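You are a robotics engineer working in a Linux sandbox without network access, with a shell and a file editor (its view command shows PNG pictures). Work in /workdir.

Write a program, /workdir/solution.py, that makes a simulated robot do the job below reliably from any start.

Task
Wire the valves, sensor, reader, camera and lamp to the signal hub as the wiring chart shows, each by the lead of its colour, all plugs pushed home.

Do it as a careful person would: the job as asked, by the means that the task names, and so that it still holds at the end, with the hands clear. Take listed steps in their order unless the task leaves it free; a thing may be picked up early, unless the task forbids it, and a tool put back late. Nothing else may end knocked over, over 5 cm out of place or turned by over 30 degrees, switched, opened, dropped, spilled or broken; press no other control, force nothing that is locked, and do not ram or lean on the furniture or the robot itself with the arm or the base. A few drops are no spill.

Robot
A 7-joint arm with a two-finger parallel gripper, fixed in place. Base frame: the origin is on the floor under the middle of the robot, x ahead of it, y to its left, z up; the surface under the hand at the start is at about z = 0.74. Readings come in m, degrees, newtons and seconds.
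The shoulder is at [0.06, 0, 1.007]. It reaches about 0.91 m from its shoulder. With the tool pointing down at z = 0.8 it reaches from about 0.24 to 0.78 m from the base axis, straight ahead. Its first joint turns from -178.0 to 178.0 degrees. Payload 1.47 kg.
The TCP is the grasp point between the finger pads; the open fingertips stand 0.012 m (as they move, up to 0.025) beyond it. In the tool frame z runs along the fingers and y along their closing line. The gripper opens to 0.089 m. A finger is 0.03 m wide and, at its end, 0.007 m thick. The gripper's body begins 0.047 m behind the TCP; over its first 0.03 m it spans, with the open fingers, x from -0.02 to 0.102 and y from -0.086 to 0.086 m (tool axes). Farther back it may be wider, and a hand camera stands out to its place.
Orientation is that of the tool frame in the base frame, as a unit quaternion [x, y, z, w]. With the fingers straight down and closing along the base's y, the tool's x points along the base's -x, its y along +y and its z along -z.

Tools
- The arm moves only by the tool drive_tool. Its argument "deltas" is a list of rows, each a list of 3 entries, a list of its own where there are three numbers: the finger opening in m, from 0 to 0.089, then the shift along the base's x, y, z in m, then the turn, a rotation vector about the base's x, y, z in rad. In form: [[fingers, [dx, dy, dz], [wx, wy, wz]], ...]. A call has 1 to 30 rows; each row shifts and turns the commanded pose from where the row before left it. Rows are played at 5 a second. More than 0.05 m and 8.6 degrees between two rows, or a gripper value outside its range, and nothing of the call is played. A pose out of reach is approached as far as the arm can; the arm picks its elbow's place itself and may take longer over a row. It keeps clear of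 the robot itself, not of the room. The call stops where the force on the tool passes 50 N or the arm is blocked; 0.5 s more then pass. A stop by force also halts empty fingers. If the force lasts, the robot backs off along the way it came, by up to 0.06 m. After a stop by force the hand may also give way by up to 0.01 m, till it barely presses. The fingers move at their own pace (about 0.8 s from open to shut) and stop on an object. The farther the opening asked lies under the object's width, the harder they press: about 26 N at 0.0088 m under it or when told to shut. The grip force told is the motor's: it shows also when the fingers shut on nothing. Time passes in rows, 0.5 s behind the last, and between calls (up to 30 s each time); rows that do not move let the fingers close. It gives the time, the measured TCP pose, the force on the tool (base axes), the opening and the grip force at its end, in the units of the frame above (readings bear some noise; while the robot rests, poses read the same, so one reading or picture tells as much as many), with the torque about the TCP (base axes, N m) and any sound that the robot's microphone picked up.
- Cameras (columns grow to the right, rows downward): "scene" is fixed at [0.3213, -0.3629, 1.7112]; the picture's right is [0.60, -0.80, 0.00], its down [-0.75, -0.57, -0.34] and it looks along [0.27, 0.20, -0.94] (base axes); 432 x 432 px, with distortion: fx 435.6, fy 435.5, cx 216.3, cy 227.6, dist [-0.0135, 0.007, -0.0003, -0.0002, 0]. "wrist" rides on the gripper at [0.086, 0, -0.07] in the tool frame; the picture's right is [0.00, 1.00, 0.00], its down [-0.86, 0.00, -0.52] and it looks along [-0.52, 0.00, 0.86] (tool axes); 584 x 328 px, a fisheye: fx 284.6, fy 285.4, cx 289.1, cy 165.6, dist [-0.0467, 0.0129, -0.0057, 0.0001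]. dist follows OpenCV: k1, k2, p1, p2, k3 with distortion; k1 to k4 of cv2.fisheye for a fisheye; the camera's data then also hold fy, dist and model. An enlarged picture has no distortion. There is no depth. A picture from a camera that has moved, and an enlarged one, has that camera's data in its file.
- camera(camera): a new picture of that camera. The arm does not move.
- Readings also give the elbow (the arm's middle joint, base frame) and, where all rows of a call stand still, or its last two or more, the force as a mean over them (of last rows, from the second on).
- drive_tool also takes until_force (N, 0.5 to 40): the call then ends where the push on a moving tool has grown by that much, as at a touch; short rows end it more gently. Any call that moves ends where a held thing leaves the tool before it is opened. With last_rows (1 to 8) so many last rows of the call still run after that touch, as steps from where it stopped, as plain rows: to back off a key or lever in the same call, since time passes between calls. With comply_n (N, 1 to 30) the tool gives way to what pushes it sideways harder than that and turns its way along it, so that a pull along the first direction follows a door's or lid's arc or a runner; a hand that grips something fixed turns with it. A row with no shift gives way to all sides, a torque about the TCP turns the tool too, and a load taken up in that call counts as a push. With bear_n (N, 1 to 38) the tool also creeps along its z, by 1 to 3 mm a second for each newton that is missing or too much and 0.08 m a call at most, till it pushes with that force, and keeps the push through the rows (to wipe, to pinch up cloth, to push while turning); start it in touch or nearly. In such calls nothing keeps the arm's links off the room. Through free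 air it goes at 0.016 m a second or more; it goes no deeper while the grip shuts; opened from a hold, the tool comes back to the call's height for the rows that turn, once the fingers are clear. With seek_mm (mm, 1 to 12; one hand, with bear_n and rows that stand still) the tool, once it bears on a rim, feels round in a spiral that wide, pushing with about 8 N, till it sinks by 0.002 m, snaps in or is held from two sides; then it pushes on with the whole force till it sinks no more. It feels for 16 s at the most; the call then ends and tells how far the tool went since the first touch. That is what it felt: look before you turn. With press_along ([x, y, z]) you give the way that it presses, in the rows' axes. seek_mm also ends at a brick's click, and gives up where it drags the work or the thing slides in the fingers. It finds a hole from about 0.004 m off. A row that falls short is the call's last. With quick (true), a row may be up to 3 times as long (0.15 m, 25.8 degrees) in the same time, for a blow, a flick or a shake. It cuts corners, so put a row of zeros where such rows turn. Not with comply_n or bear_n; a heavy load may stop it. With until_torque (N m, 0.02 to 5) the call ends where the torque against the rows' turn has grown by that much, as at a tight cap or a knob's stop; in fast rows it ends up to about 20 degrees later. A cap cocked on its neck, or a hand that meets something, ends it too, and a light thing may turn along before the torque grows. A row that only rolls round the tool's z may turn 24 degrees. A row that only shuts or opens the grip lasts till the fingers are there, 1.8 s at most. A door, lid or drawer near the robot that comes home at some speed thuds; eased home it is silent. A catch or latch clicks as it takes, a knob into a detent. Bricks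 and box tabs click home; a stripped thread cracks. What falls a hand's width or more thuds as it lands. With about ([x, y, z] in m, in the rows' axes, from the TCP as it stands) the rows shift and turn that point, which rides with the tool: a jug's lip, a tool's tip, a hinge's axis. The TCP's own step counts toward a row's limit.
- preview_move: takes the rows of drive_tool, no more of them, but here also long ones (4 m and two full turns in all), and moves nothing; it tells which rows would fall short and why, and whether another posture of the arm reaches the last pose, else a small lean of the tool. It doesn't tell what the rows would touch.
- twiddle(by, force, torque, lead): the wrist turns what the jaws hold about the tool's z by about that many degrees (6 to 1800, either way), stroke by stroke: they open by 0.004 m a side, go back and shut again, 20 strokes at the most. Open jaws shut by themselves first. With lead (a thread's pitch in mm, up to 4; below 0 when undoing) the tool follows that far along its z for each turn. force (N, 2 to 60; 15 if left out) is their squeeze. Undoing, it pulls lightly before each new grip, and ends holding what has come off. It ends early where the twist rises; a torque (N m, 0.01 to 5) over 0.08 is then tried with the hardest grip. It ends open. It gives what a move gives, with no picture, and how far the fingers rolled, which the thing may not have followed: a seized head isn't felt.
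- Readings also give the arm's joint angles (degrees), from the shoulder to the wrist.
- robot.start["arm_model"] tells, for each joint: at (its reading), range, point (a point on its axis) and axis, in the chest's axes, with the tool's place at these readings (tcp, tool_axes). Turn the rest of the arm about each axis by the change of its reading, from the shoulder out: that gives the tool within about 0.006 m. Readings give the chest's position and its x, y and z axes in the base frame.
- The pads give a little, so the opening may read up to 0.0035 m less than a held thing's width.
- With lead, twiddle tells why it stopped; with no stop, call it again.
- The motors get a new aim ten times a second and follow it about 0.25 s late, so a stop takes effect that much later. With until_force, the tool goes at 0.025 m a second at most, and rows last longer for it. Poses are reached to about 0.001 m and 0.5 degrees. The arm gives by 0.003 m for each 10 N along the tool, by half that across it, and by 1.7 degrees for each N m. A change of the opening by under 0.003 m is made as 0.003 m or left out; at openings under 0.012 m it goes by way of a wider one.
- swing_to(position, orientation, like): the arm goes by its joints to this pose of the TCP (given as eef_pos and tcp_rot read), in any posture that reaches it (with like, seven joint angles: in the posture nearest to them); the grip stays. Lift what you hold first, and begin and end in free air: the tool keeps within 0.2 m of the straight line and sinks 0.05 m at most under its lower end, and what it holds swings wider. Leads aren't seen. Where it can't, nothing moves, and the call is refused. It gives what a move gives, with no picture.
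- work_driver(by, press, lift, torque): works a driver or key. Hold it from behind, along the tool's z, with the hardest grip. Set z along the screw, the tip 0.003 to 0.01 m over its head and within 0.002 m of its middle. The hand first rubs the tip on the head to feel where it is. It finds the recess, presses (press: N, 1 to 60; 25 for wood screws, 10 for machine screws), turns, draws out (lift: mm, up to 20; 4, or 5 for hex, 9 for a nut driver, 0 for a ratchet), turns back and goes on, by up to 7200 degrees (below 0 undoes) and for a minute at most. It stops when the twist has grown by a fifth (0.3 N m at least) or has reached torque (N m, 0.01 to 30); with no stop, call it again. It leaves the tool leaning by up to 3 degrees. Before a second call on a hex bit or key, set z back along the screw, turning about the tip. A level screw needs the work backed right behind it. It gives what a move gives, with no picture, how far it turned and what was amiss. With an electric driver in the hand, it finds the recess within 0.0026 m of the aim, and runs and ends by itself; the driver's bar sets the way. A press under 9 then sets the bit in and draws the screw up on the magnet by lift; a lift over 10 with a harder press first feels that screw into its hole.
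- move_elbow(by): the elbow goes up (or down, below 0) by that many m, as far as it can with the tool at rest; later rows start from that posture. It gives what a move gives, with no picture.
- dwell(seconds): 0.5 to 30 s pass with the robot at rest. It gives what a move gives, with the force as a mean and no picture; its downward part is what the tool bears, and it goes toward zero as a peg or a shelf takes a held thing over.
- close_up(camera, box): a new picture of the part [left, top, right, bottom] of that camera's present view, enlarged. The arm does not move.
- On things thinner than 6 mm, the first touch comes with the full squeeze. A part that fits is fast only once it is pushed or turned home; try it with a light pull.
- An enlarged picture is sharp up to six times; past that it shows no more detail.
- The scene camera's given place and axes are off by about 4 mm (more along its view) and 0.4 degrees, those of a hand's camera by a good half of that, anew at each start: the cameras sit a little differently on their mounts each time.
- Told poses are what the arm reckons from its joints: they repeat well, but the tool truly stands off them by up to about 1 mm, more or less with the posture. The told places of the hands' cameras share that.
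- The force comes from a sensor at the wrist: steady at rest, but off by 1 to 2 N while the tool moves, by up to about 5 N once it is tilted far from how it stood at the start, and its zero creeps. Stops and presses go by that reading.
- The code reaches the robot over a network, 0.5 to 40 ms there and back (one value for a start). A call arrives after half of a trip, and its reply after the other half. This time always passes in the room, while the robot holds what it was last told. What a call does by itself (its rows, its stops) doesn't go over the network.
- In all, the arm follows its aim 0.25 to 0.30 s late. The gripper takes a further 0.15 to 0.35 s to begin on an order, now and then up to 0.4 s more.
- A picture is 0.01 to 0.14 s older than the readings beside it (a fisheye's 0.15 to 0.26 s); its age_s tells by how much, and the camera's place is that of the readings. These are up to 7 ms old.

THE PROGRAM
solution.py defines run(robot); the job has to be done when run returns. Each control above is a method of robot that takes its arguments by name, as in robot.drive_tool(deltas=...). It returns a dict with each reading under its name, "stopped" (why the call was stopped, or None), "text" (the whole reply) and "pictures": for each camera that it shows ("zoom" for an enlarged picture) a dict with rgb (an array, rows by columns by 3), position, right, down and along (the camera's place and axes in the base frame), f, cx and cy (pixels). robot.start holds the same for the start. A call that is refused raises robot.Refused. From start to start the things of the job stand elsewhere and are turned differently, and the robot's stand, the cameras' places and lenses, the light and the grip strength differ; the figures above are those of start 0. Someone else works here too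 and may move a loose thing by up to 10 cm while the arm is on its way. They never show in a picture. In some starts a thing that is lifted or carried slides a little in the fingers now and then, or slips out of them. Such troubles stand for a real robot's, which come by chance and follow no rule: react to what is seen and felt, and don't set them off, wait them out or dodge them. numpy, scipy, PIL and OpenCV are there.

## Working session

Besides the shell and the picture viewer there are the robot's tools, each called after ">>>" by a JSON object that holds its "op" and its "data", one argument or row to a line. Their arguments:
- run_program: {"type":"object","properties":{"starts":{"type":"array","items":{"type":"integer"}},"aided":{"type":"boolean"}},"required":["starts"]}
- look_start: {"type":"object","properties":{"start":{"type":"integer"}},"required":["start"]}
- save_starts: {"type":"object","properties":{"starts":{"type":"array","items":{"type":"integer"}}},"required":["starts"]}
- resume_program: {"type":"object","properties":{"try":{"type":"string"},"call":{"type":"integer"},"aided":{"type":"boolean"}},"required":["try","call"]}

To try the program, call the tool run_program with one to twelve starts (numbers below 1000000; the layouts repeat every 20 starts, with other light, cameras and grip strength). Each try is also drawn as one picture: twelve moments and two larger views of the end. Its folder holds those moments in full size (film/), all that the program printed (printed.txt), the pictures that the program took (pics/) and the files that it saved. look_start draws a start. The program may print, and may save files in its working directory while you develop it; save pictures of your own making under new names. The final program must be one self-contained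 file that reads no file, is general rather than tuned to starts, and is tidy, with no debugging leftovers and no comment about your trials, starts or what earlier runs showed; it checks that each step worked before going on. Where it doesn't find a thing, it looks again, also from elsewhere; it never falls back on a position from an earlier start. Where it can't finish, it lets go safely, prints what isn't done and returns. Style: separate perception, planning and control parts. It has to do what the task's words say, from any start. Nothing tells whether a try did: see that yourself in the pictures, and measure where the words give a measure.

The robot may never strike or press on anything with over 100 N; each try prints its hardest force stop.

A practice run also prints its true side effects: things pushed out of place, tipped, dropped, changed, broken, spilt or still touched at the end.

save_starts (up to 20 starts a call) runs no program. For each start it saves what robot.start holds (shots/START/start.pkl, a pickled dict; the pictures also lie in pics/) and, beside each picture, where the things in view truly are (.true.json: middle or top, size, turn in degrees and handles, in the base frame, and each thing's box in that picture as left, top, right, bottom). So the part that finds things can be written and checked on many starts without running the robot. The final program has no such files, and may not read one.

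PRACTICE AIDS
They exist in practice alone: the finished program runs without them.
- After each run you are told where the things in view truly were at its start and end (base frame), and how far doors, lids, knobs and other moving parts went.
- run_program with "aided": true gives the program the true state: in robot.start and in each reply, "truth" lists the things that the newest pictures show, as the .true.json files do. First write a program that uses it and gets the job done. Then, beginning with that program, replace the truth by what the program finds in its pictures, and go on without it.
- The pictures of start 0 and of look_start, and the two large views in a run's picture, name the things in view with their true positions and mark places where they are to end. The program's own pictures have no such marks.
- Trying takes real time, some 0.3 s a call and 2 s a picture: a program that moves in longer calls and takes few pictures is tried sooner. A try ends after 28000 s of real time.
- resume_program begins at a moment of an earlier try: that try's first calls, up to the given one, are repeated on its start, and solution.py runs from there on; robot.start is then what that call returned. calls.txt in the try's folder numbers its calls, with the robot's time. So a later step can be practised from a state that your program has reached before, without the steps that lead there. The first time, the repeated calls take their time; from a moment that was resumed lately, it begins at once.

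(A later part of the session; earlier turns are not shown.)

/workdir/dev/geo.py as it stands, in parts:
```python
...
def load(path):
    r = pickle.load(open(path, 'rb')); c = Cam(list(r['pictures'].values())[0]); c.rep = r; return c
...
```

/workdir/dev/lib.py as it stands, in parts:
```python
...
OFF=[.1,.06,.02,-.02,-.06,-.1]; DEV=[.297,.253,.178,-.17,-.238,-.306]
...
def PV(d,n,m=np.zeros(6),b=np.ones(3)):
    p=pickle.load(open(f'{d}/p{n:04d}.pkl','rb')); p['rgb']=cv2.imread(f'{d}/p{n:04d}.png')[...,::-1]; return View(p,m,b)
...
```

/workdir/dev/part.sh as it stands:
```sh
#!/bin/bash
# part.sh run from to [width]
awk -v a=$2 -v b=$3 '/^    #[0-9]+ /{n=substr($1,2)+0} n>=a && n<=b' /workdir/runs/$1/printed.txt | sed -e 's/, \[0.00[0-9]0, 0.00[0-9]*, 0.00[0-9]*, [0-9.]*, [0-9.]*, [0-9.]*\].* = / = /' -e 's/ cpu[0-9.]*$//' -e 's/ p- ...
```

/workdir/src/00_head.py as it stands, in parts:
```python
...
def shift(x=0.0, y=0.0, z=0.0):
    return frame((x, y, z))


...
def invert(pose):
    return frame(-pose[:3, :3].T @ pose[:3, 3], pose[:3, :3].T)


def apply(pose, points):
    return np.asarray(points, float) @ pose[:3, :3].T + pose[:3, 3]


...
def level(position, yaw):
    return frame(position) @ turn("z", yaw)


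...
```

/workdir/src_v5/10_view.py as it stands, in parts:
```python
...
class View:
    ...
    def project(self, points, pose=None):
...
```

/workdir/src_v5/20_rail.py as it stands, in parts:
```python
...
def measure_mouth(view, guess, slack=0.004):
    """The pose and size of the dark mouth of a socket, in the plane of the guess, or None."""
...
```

```bash
cd /workdir && cat src/20_rail.py; python - <<'E'
import re,glob
for d in sorted(glob.glob('/workdir/runs/01[3-9]_*')):
    t=open(d+'/printed.txt').read() if __import__('os').path.exists(d+'/printed.txt') else ''
    m=re.search(r'SURVEY (\(.*?\)) (\[.*?\])',t)
    if m:
        pl=sorted(float(x) for x in re.findall(r"', (?:np.float64\()?(-?[\d.]+)\)",t[m.start():].split('\n')[0]))
        print(d[-12:],m[1],m[2],'tally' *t.count('tally'),pl[0],pl[-1])
E
```

```text
# ======================================================================================
# Perception: the sockets and the camera's mount
# ======================================================================================

def spot_contrast(grey, reach_across, reach_up):
    """How much darker each pixel is than the darkest place on a ring around it (a logarithm)."""
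    grey = np.log(grey + 8.0)
    ring = [np.roll(grey, (round(j * reach_up), round(i * reach_across)), (0, 1))
            for i, j in itertools.product((-1, -0.5, 0, 0.5, 1), repeat=2) if max(abs(i), abs(j)) == 1]
    return np.min(ring, axis=0) - grey


def find_hub(view):
    """The rough frame of the hub: an even row of dark spots at the height of the sockets."""
    step = 0.001
    across, ahead = np.arange(0.45, -0.45, -step), np.arange(0.6, 0.12, -step)
    heading = np.degrees(np.arctan2(view.pose[1, 2], view.pose[0, 2]))
    plane = level([*view.pose[:2, 3], TABLE_GUESS + SOCKET_HEIGHT], heading)
    rgb, seen = view.resample(plane @ turn("y", 90), across, ahead)
    contrast = spot_contrast(blur(rgb.mean(-1), 1.0), 11, 10) * seen
    contrast = np.clip(cv2.dilate(contrast, np.ones((3, 5), np.uint8)), -0.6, 0.6)
    best_score, best = 0.22, None
    for yaw in np.arange(-15, 15.1, 1.0):
        offsets = apply(turn("z", yaw), np.outer(HUB_PLACES / step, [0, 1, 0]))
        spots = np.array([np.roll(contrast, (round(x), round(y)), (0, 1)) for x, y, _ in offsets])
        score = (spots.mean(0) + spots.min(0)) / 2
        if score.max() > best_score:
            row, column = ndimage.center_of_mass(largest_blob(score > 0.9 * score.max()))
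            best_score, best = score.max(), plane @ level((ahead[0] - row * step, across[0] - column * step, 0), yaw)
    return best


def largest_blob(mask):
    labels, _ = ndimage.label(mask)
    return labels == 1 + np.argmax(np.bincount(labels.ravel())[1:])


def measure_mouth(view, guess, slack=0.004):
    """The pose and size of the dark mouth of a socket, in the plane of the guess, or None."""
    step = 0.00015
    across, up = np.arange(0.009 + slack, -0.009 - slack, -step), np.arange(0.0065 + slack, -0.0065 - slack, -step)
    rgb, seen = view.resample(guess, across, up)
    if not seen.all() or view.detail(guess, 0.005, 0.005) < 1000:
        return None
    grey = blur(rgb.mean(-1), 1.0)
    pale = np.percentile(grey[np.abs(up) < 0.007][:, np.abs(across) < 0.009], 85)
    for share in (0.60, 0.68, 0.50):
        labels, _ = ndimage.label(grey < share * pale)
        rim = set(np.concatenate([labels[0], labels[-1], labels[:, 0], labels[:, -1]]))
        for index in np.argsort(-np.bincount(labels.ravel()))[:6]:
            if index == 0 or index in rim:
                continue
            blob = ndimage.binary_fill_holes(labels == index)
            rows, columns = np.nonzero(blob)
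            size = np.array([np.ptp(columns) + 1, np.ptp(rows) + 1]) * step
            place = np.array([across[0] - columns.mean() * step, up[0] - rows.mean() * step])
            solid = blob.sum() * step ** 2 / size.prod() > 0.68
            if solid and (np.abs(place) < slack).all() and misfit(size, kind_of(size)) < 0.002:
                return guess @ shift(0.0, *place), size
    return None


def misfit(size, kind):
    return float(np.linalg.norm(np.subtract(size, kind.mouth)))


def kind_of(size):
    return min(PLUG_KINDS, key=lambda kind: misfit(size, kind))


def scan_face(view, face, span=0.22):
    """The mouths that a view shows along the line of sockets, as (pose, size)."""
    step = 0.0005
    middle = (invert(face) @ view.pose)[1, 3]
    across, up = np.arange(middle + span, middle - span, -step), np.arange(0.012, -0.012, -step)
    rgb, seen = view.resample(face, across, up)
    contrast = spot_contrast(blur(rgb.mean(-1), 1.2), 20, 13) * seen
    score = contrast[np.abs(up) < 0.003].max(0)
    labels, count = ndimage.label(score > 0.25)
    places = ndimage.mean(across, labels, range(1, count + 1))
    mouths = [measure_mouth(view, face @ shift(y=place), 0.005) for place in places]
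    return [mouth for mouth in mouths if mouth is not None]


def adjust_bundle(views, sightings, face, places):
    """The camera's mount error, the face's frame and the sockets' places along it that explain
    the sightings (view number, socket number, pixel) best. Each view's told pose may be a little off."""
    count = len(places)

    def unpack(values):
        ahead, up, yaw = values[6:9]
        moved = face @ nudge([ahead, 0, up, 0, 0, yaw])
        return values[:6], moved, values[9:9 + count], values[9 + count:].reshape(-1, 6)

    def residuals(values):
        mount, moved, along, slips = unpack(values)
        points = apply(moved, np.outer(along, [0, 1, 0]))
        pixels = [view.project(points, view.told @ nudge(mount + slip)) for view, slip in zip(views, slips)]
        misses = [(pixels[i][j] - pixel) / 0.2 for i, j, pixel in sightings]
        return np.concatenate([*misses, (slips / np.repeat([0.0003, 0.0006], 3)).ravel(),
                               mount / np.repeat([0.004, 0.008], 3), (along - places) / 0.05])

    start = np.concatenate([np.zeros(9), places, np.zeros(6 * len(views))])
    result = least_squares(residuals, start, x_scale=0.001, loss="soft_l1", f_scale=2.0, max_nfev=40)
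    return unpack(result.x)[:3]


def calibrate(views, face, places):
    """Measure the mouths near their places in all views, and correct the views, the face and the places.
    Gives the mount error, the face, the places and the kinds of the sockets."""
    for slack in (0.008, 0.003):
        sightings, sizes = [], [[] for _ in places]
        for (i, view), (j, place) in itertools.product(enumerate(views), enumerate(places)):
            mouth = measure_mouth(view, face @ shift(y=place), slack)
            if mouth is not None:
                sightings.append((i, j, view.project(mouth[0][:3, 3])))
                sizes[j].append((view.detail(mouth[0], 0.005, 0.005), tuple(mouth[1])))
        if len({i for i, _, _ in sightings}) < 4:
            raise Trouble("too few pictures show the sockets")
        mount, face, places = adjust_bundle(views, sightings, face, np.array(places))
        for view in views:
            view.pose = view.told @ nudge(mount)
    kinds = [kind_of(max(seen)[1]) if seen else None for seen in sizes]
    return mount, face, places, kinds


def measure_band(view, guess):
    """The pose of a mouth that a plug hides, from the edges of the pale band on both sides of the plug."""
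    step = 0.00015
    up = np.arange(-0.014, 0.014, step)
    rgb, _ = view.resample(guess, np.outer((-1, 1), np.linspace(0.012, 0.023, 23)).ravel(), up)
    slope = np.median(np.gradient(blur(np.sqrt(rgb), 1.5), axis=0), axis=1)
    rows = round(BAND_HEIGHT / step)
    lower_edge = up[np.argmin((slope[:-rows] * slope[rows:]).sum(1))]
    return guess @ shift(z=lower_edge + BAND_HEIGHT / 2)


def white_balance(view, face):
    """Gains that make the pale band around the hub's sockets neutral."""
    rgb, _ = view.resample(face, np.arange(-2, 3) * HUB_PITCH, np.linspace(-0.005, 0.005, 9))
    band = np.median(rgb.reshape(-1, 3), axis=0)
    return band.mean() / band


s/013_start0 (708.5,-93.0,779.6 y-0.0 p0.0 r0.0) [ 1.19  -4.512 -3.088 -1.519  3.435 -1.727]  -0.0996 0.0999
s/013_start1 (710.0,-96.0,779.5 y0.0 p0.0 r0.0) [-1.335 -0.062 -1.434  5.227  0.911  3.018]  -0.1 0.1
/013_start13 (710.3,6.5,779.2 y0.1 p0.0 r0.0) [-0.617  0.077 -2.663 -3.3    0.037 -1.722]  -0.0999 0.1001
/013_start14 (710.5,-44.5,779.4 y0.0 p0.0 r0.0) [ 1.175 -0.405  5.542  1.208 -1.863 -2.406]  -0.0999 0.1
/013_start18 (711.1,-144.1,779.3 y0.1 p0.0 r0.0) [-1.994  1.162  4.446 -3.756 -1.629 -2.625]  -0.1 0.1001
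/013_start19 (709.8,4.5,779.8 y0.0 p0.0 r0.0) [-0.225 -0.879  3.319  0.49  -1.811  0.16 ]  -0.1001 0.0999
s/013_start2 (708.2,56.5,781.0 y0.3 p0.0 r0.0) [-0.433 -1.876  2.15  -7.555 -0.069 -2.239]  -0.1004 0.0998
s/013_start3 (709.8,-45.5,779.6 y0.0 p0.0 r0.0) [-0.081 -0.26   2.713  2.291 -0.693 -3.034]  -0.0999 0.0999
s/013_start5 (709.2,-46.2,779.8 y0.0 p0.0 r0.0) [ 1.195 -0.363  0.546 -0.576 -4.038 -3.452]  -0.0999 0.1001
s/013_start6 (708.9,-45.3,779.3 y0.1 p0.0 r0.0) [ 1.02  -0.545 -2.703 -2.389  5.212 -2.14 ]  -0.0999 0.0999
s/013_start8 (709.5,-43.5,779.7 y0.1 p0.0 r0.0) [ 2.139 -1.52  -2.281 -0.011 -0.024  2.256]  -0.0999 0.0998
s/013_start9 (710.6,-95.9,778.8 y-0.1 p0.0 r0.0) [-2.478 -0.217 -2.626  0.949 -0.078  1.942]  -0.1 0.1001
/015_start10 (710.0,-94.6,779.0 y0.0 p0.0 r0.0) [ 0.345 -2.195  4.826  2.675 -5.238  3.099]  -0.0999 0.1002
/015_start11 (707.3,6.4,780.1 y0.1 p0.0 r0.0) [ 0.077  1.686 -4.056 -1.292  0.041  2.134]  -0.0997 0.1
s/015_start4 (708.8,-146.1,779.0 y0.0 p0.0 r0.0) [ 0.041  2.136 -0.202 -2.252 -1.613 -0.329]  -0.1 0.1
s/015_start7 (709.3,-145.3,779.7 y0.1 p0.0 r0.0) [-0.117  0.817 -0.989  0.971 -0.66  -3.723]  -0.1 0.1
/016_start11 (707.7,6.8,779.8 y0.2 p0.0 r0.0) [ 0.301  1.836 -3.751 -1.043  0.69   1.862]  -0.0998 0.1
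s/016_start4 (708.8,-146.2,779.8 y-0.1 p0.0 r0.0) [ 0.402  2.177 -0.267 -4.251 -2.711  0.888]  -0.0999 0.0999
s/016_start7 (708.5,-144.9,779.8 y0.0 p0.0 r0.0) [ 0.783  0.584 -1.962  0.708 -1.335 -3.557]  -0.1001 0.1002
/017_start24 (709.4,-142.6,779.4 y0.2 p0.0 r0.0) [-0.859  0.242  5.885 -3.312  3.651 -3.041]  -0.1002 0.1
/017_start27 (709.1,-144.9,781.1 y0.2 p0.0 r0.0) [ 0.036  0.678 -0.736 -0.185  3.252  2.394]  -0.0997 0.0995
/017_start30 (709.0,-93.9,779.7 y0.1 p0.0 r0.0) [ 0.57  -0.263  0.325 -1.458 -2.123  0.949]  -0.0999 0.0999
/017_start31 (709.9,4.2,779.3 y0.0 p0.0 r0.0) [ 1.343 -1.87  -4.731 -1.247  2.961  1.92 ]  -0.0999 0.1
/017_start32 (709.4,-95.8,778.8 y0.0 p0.0 r0.0) [ 0.233  1.304  3.931 -1.891  2.247 -0.072]  -0.1002 0.1006
/017_start35 (710.6,-145.0,779.3 y0.1 p0.0 r0.0) [-0.441  0.517  1.838  3.79   3.796 -4.598]  -0.1 0.1
/017_start36 (708.7,-144.2,779.8 y0.1 p0.0 r0.0) [ 0.445  0.219  0.547  7.322 -2.582  2.996]  -0.1001 0.1
/017_start37 (710.0,-93.9,779.3 y0.1 p0.0 r0.0) [-3.257 -1.195 -3.547 -0.232 -0.263  1.924]  -0.0999 0.0998
/017_start38 (709.0,-142.7,780.6 y0.3 p0.0 r0.0) [ 0.914  0.94   0.659 -2.763 -0.869  2.973]  -0.0999 0.0997
/017_start40 (708.9,-95.0,779.5 y0.0 p0.0 r0.0) [-1.839 -0.653  0.722 -1.268  5.547  3.365]  -0.0999 0.0999
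/017_start42 (708.9,56.5,779.3 y0.0 p0.0 r0.0) [-0.199  3.692 -0.455 -0.356  2.126  0.612]  -0.1 0.0997
/017_start59 (710.2,4.9,779.4 y0.0 p0.0 r0.0) [ 1.15   0.157  0.438 -0.835 -0.905 -1.163]  -0.0999 0.0999
/018_start20 (709.5,-96.2,779.7 y-0.1 p0.0 r0.0) [ 0.326 -0.285  0.898 -0.131  1.18   2.783]  -0.0998 0.1
/018_start21 (709.2,-94.3,780.1 y0.0 p0.0 r0.0) [ 0.433  0.63   1.701  3.845 -3.455 -1.272]  -0.1 0.0999
/018_start22 (708.9,55.5,779.0 y-0.0 p0.0 r0.0) [-0.103  2.284  0.704 -1.752  0.779 -1.658]  -0.0999 0.0998
/018_start23 (708.7,-44.1,779.9 y0.1 p0.0 r0.0) [ 3.893  1.288 -2.331  0.523  1.176 -3.007]  -0.0998 0.0997
/018_start25 (712.1,-44.8,777.4 y0.0 p0.0 r0.0) [ 1.087 -0.117 -3.258  4.223 -3.022  6.563]  -0.101 0.1007
/018_start26 (710.4,-44.7,780.7 y0.1 p0.0 r0.0) [ 2.339 -0.671 -4.564 -0.65   2.431  0.529]  -0.0997 0.0997
/018_start28 (709.6,-45.3,779.2 y0.0 p0.0 r0.0) [-2.567 -3.842  0.899 -9.919 -1.271 -1.439]  -0.1003 0.1003
/018_start29 (709.7,-92.6,779.3 y0.1 p0.0 r0.0) [-0.688  2.764 -5.303 -0.413  2.821 -1.578]  -0.1 0.0999
/018_start33 (709.7,4.6,780.1 y-0.0 p0.0 r0.0) [-1.4   -0.198  4.186 -3.185  0.165 -1.055]  -0.1 0.1
/018_start34 (710.0,-45.2,780.0 y-0.0 p0.0 r0.0) [-1.211  1.437  1.049 -0.122 -1.068 -0.837]  -0.0999 0.1
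/018_start39 (708.8,6.8,779.6 y0.1 p0.0 r0.0) [ 1.234  2.237  3.597  0.167  0.721 -4.469]  -0.0997 0.0996
/018_start52 (710.3,-95.3,779.7 y0.1 p0.0 r0.0) [-1.886  2.125  1.592 -1.545 -2.887  3.455]  -0.1 0.1
019_start102 (709.1,52.5,781.4 y-0.0 p0.0 r0.0) [-2.344  0.023 -2.22  -5.114 -0.326  0.38 ] tally -0.1001 0.1003
019_start105 (709.9,-44.3,780.3 y0.0 p0.0 r0.0) [-1.117  1.467 -2.387 -0.493  3.625 -0.086]  -0.1 0.1001
019_start107 (709.9,-146.6,780.0 y-0.0 p0.0 r0.0) [ 0.736  0.702  1.237 -1.86   2.668  4.107]  -0.1 0.0999
019_start108 (709.1,-44.6,779.4 y0.1 p0.0 r0.0) [ 0.757  1.128 -4.589 -2.532 -2.061 -3.081]  -0.1 0.0999
019_start111 (711.7,5.1,779.8 y0.0 p0.0 r0.0) [ 0.122  1.162 -2.438 -2.248  2.302  4.44 ]  -0.1001 0.1004
019_start112 (709.7,-94.8,779.4 y0.0 p0.0 r0.0) [ 1.103 -1.311  2.282  2.227  0.43   4.648]  -0.1 0.1001
019_start113 (709.3,5.6,779.6 y-0.0 p0.0 r0.0) [-2.38  -2.157  1.208 -2.907  0.622  5.88 ]  -0.0998 0.0998
019_start115 (710.4,-146.0,779.9 y-0.1 p0.0 r0.0) [-0.936  2.428  2.469 -0.458  0.322 -0.355]  -0.0998 0.0998
019_start116 (710.3,-145.2,779.7 y0.0 p0.0 r0.0) [ 2.609 -0.471  3.138  1.783  0.853 -0.643]  -0.0999 0.1
```

```bash
cd /workdir/dev && grep -E "^    #(10[0-9]|11[0-9]|12[0-9]|13[01]) (drive|swing)" ../runs/019_start107/printed.txt | sed -E 's/ [0-9.]+s t=[0-9.]+//; s/ F\[[^]]*\]//' | cut -c1-150; ./part.sh 019_start119 1 24 | grep -v "close_up" | cut -c1-150 | head -20; grep -E "^    #([0-9]|1[0-9]|2[0-3]) (drive|swing)" ../runs/019_start119/printed.txt | grep -o "j\[.*" | cut -c1-150
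```

```text
    #100 drive_tool 12 {} (610.7,-327.9,884.6 y-28.0 p-11.9 r-0.2) o30.0 j[ 22  74 -91  89  82  82 140] 
    #102 drive_tool 5 {} (628.4,-436.9,917.2 y-35.2 p-2.8 r-0.2) o30.0 j[-27  75 -81  21  76  98 167] 
    #104 drive_tool 4 {} (629.4,-438.5,842.4 y-30.1 p-12.1 r0.0) o30.0 j[ -2  78 -83  65  84  79 144] 
    #106 drive_tool 5 {} (623.9,-432.0,921.8 y-34.6 p-9.1 r0.3) o30.0 j[ -6  72 -87  56  78  89 152] 
    #108 drive_tool 5 {} (613.7,-525.4,885.5 y-40.5 p-11.9 r-0.1) o30.0 j[-31  78 -80  26  79  85 164] 
    #110 drive_tool 5 {} (629.3,-422.2,916.2 y-34.9 p-2.7 r-0.3) o30.0 j[-15  74 -85  38  77  97 161] 
    #112 drive_tool 4 {} (630.1,-438.2,842.9 y-30.3 p-12.1 r0.1) o30.0 j[ -2  79 -84  64  85  80 144] 
    #114 drive_tool 2 {} (640.4,-444.0,822.6 y-27.1 p-7.0 r0.3) o27.3 j[-12  81 -82  48  82  84 148] 
    #115 drive_tool 7 {'until_force': 4.0} (643.2,-445.8,789.3 y-27.4 p-6.9 r-0.3) o27.3 j[-12  84 -80  47  82  81 149] 
    #116 drive_tool 8 {'until_force': 3.0} (646.0,-445.4,767.6 y-27.4 p-6.9 r-0.2) o27.3 j[-13  86 -79  45  83  79 149] 
    #117 drive_tool 3 {} (646.0,-445.4,767.7 y-27.4 p-6.9 r-0.3) o15.3 j[-13  86 -79  45  83  79 149] 
    #118 drive_tool 6 {'until_force': 6.0} (614.0,-491.0,790.4 y-34.4 p-7.0 r0.2) o15.3 j[-20  84 -78  42  80  81 153] 
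    #119 drive_tool 5 {'until_force': 3.0} (614.0,-491.4,767.9 y-34.4 p-7.0 r0.4) o15.3 j[-20  87 -81  42  85  80 153] 
    #120 drive_tool 3 {} (613.9,-491.5,767.9 y-34.4 p-7.0 r0.2) o23.1 j[-20  87 -81  42  85  80 153] 
    #121 drive_tool 5 {} (606.7,-486.6,832.2 y-34.4 p-7.0 r0.2) o23.1 j[-17  80 -82  46  81  85 152] 
    #122 drive_tool 6 {} (643.0,-392.9,923.7 y-31.8 p-5.1 r-0.1) o30.0 j[ -6  73 -87  50  77  94 156] 
    #124 drive_tool 5 {} (630.6,-284.4,885.6 y-24.1 p-12.1 r0.0) o30.0 j[ 27  74 -91  90  82  82 140] 
    #126 drive_tool 5 {} (650.3,-395.4,915.3 y-31.3 p-1.2 r-0.0) o30.0 j[-32  70 -11  17  10  93 176] 
    #128 drive_tool 4 {} (652.9,-394.9,891.2 y-28.9 p-4.1 r0.3) o30.0 j[-35  83 -11  -4  12  97 175] out of reach, approached as far as the arm can: r
    #129 drive_tool 2 {} (653.1,-394.8,891.7 y-28.9 p-4.1 r0.3) o30.0 j[-35  83 -11  -4  12  97 175] 
    #131 drive_tool 14 {} (650.2,-395.9,894.4 y-28.9 p-4.1 r0.3) o30.0 j[-35  83 -11  -4  12  97 175] out of reach, approached as far as the arm can: 
#1 5 (440.2,-0.3,1029.8 y-0.0 p-19.8 r0.2) F[-0.2  0.4  0. ] o88.8 
#2 swing_to 0 {'position': [0.44, 0.0, 1.03], 'like': [85, 65, -85, 120, 80, 55, 130]} (439.7,-0.1,1030.2 y0.1 p-20.0 r-0.0) F[0. 0. 0.] o88.8 
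#3 6 (524.6,-39.1,941.9 y-0.3 p-24.8 r0.2) F[ 0.53 -0.11 -0.12] o88.8 
#4 camera 0 1.9s
  find_hub[pic4] = (704.2,4.0,780.0 y-1.1)
#5 7 (521.4,7.2,1096.7 y-1.0 p-44.9 r-0.2) F[-0.03 -0.33  0.57] o88.8 
#7 7 (514.5,7.3,901.9 y-1.2 p-44.4 r0.1) F[ 0.2   0.15 -0.43] o88.8 
#9 6 (636.4,5.1,890.7 y-1.2 p-27.8 r0.1) F[ 0.3  -0.1   0.08] o88.8 
#11 6 (651.9,5.8,978.9 y-0.8 p-3.0 r0.1) F[-0.12  0.22  0.21] o88.8 
#13 7 (439.3,0.2,1029.4 y0.0 p-20.0 r0.0) F[0.2 0.1 0.1] o88.8 
#14 swing_to 0 {'position': [0.44, 0.0, 1.03], 'like': [-85, 65, 85, 120, -80, 55, -130]} (439.9,0.2,1029.9 y-0.1 p-20.0 r0.1) F[0.4 0.3 0.1] o88.8 
#15 8 (613.8,62.8,920.0 y-32.9 p-28.1 r-0.5) F[ 0.81  0.13 -0.38] o88.8 
#17 7 (605.7,236.7,899.6 y-1.3 p-32.8 r0.4) F[0.29 0.65 0.1 ] o88.8 
#19 14 (597.7,-225.1,899.2 y-1.0 p-33.2 r0.2) F[ 0.03 -0.43  0.04] o88.8 
#21 9 (439.1,1.7,1029.7 y-0.1 p-20.0 r-0.3) F[-1.  -0.1  0.4] o88.8 
#22 swing_to 0 {'position': [0.44, 0.0, 1.03], 'like': [85, 65, -85, 120, 80, 55, 130]} (440.2,0.2,1029.9 y0.1 p-20.0 r-0.1) F[-0.2  0.1 -0.1] o88.8 
#23 8 (614.6,-56.4,920.5 y33.5 p-28.1 r0.3) F[ 0.83 -0.04 -0.39] o88.8 
  calibrate[[pic8, pic10, pic12, pic16, pic18, pic20 ..7], (704.2,4.0,780.0 y-1.1), [ 0.1   0.06  0.02 -0.02 -0.06 -0.1 ]] = [[-0.002 -0.001 -0.006 -0
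  calibrate[[pic8, pic10, pic12, pic16, pic18, pic20 ..7], (706.0,3.5,782.1 y0.2), [0.0998, 0.0599, 0.0199, -0.0200, -0.0599, -0.0997 ..13]] = [[-0.00
  read_chart[pic6, Rail] = [[red, [<(22, 81)>, <(22, 108)>], <(27, 20)>], [blue, [<(22, 92)>, <(22, 102)>], <(27, 20)>], [yellow, [<(32, 167)>], <(28,
j[  59  -53  -44  141  -45   67 -144] 
j[  91   81 -132  138   68   98  127] 
j[  81   81 -112  137   89   85  122] 
j[  91   84 -131  138   89   83  129] 
j[102  95 -99 155 119  71 125] 
j[  73   89 -101  120  104   80  133] 
j[  50   75 -107   83   78  106  144] 
j[  86   86 -133  137   71  104  125] 
j[-107   64  132  139  -56   79 -135] 
j[-58  33  80 118 -70  58 -90] 
j[-39  41  76 117 -84  50 -97] 
j[-100   55   82  121  -74   35 -159] 
j[-122   52  137  141  -44   66 -144] 
j[  90   82 -132  138   68   99  127] 
j[ 59  66 -98 117  93  87  86] 
```

```bash
cd /workdir/dev && cat > t37.py <<'E'
from lib import *
import re
run=sys.argv[1]; k=int(sys.argv[2]); d=f'../runs/{run}'
l=[x for x in open(d+'/printed.txt') if x.startswith('  calibrate')][2*k]
ns=sorted(int(f[-8:-4]) for f in glob.glob(d+'/p0*.png')); n0=int(re.search(r'pic(\d+)',l)[1]); ns=[n for n in ns if n>=n0][:7]
views=[PV(d,n) for n in ns]
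hub=float(sys.argv[3]); face=level((.709,hub,.78),0); places=OFF+DEV
ims=[]
for v in views:
    row=[]
    for p in places:
        m=measure_mouth(v,face@shift(y=p),.008)
        row.append('     -     ' if m is None else '%5.1f,%5.1f'%tuple((invert(face@shift(y=p))@m[0])[1:3,3]*1e3))
    print(' '.join(row), v.focal.round(1), v.centre.round(1), v.size)
    im=v.rgb.clip(0,255).astype(np.uint8).copy()
    for u in v.project(apply(face,np.outer(places,[0,1,0]))): cv2.circle(im,tuple(u.astype(int)),2,(255,0,0),-1)
    ims.append(cv2.resize(im,(480,480)))
cv2.imwrite('a.png',np.vstack([np.hstack(ims[:4]),np.hstack(ims[4:]+[0*ims[0]])])[...,::-1])
s=pickle.load(open(d+f'/p{ns[0]:04d}.pkl','rb')); print({k:v for k,v in s.items()})
print(json.load(open(d+'/pics/000_wrist.json')))
E
python t37.py 019_start119 0 0.005
```

```text
  0.5, -2.2   0.7, -1.9   0.9, -1.6   1.3, -1.3   1.7, -1.0   2.2, -0.8      -           -           -        3.0, -0.3      -           -      [488.8 488.8] [292.1 369.5] [584 584]
 -0.0, -3.1  -0.0, -2.8   0.1, -2.5   0.4, -2.1   0.8, -1.7   1.4, -1.4      -           -           -           -           -           -      [382.8 382.8] [292.1 305.6] [584 584]
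     -        1.0, -7.4   0.5, -6.7   0.2, -6.0   0.2, -5.1   0.4, -4.4      -           -           -        0.9, -3.4      -           -      [448. 448.] [297.3 350.4] [584 584]
 -4.0,  0.7  -3.6,  0.7  -3.2,  0.7  -2.8,  0.7  -2.4,  0.9      -           -           -           -           -           -           -      [389.5 389.5] [289.6 310.4] [584 584]
 -1.1,  2.1  -0.4,  2.2      -           -           -           -       -4.6,  1.6  -3.7,  1.7  -2.4,  1.9      -           -           -      [382.8 382.8] [297.  305.6] [584 584]
     -           -           -           -       -4.4, -1.0  -4.1, -0.8      -           -           -       -3.4, -0.7  -2.8, -0.3  -2.2, -0.1 [382.9 382.9] [289.6 305.6] [584 584]
     -        0.8, -1.9   0.8, -1.6   0.9, -1.2   1.1, -0.7   1.5, -0.3      -           -           -           -           -           -      [392.9 392.9] [292.1 312.8] [584 584]
{'position': array([0.4041, 0.0087, 0.8918]), 'right': array([0.0205, 0.9998, 0.0023]), 'down': array([ 0.2477, -0.0073,  0.9688]), 'along': array([ 0.9686, -0.0192, -0.2479]), 'f': 488.8, 'cx': 292.1, 'cy': 369.5, 'age_s': 0.259}
{'position': [0.2928, 0.098, 1.1902], 'right': [-0.0013, 1.0, -0.0052], 'down': [0.8556, 0.0039, 0.5176], 'along': [0.5177, -0.0038, -0.8556], 'f': 284.6, 'cx': 289.1, 'cy': 165.6, 'fy': 285.4, 'dist': [-0.0467, 0.0129, -0.0057, 0.0001], 'model': 'fisheye', 'age_s': 0.246}
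```

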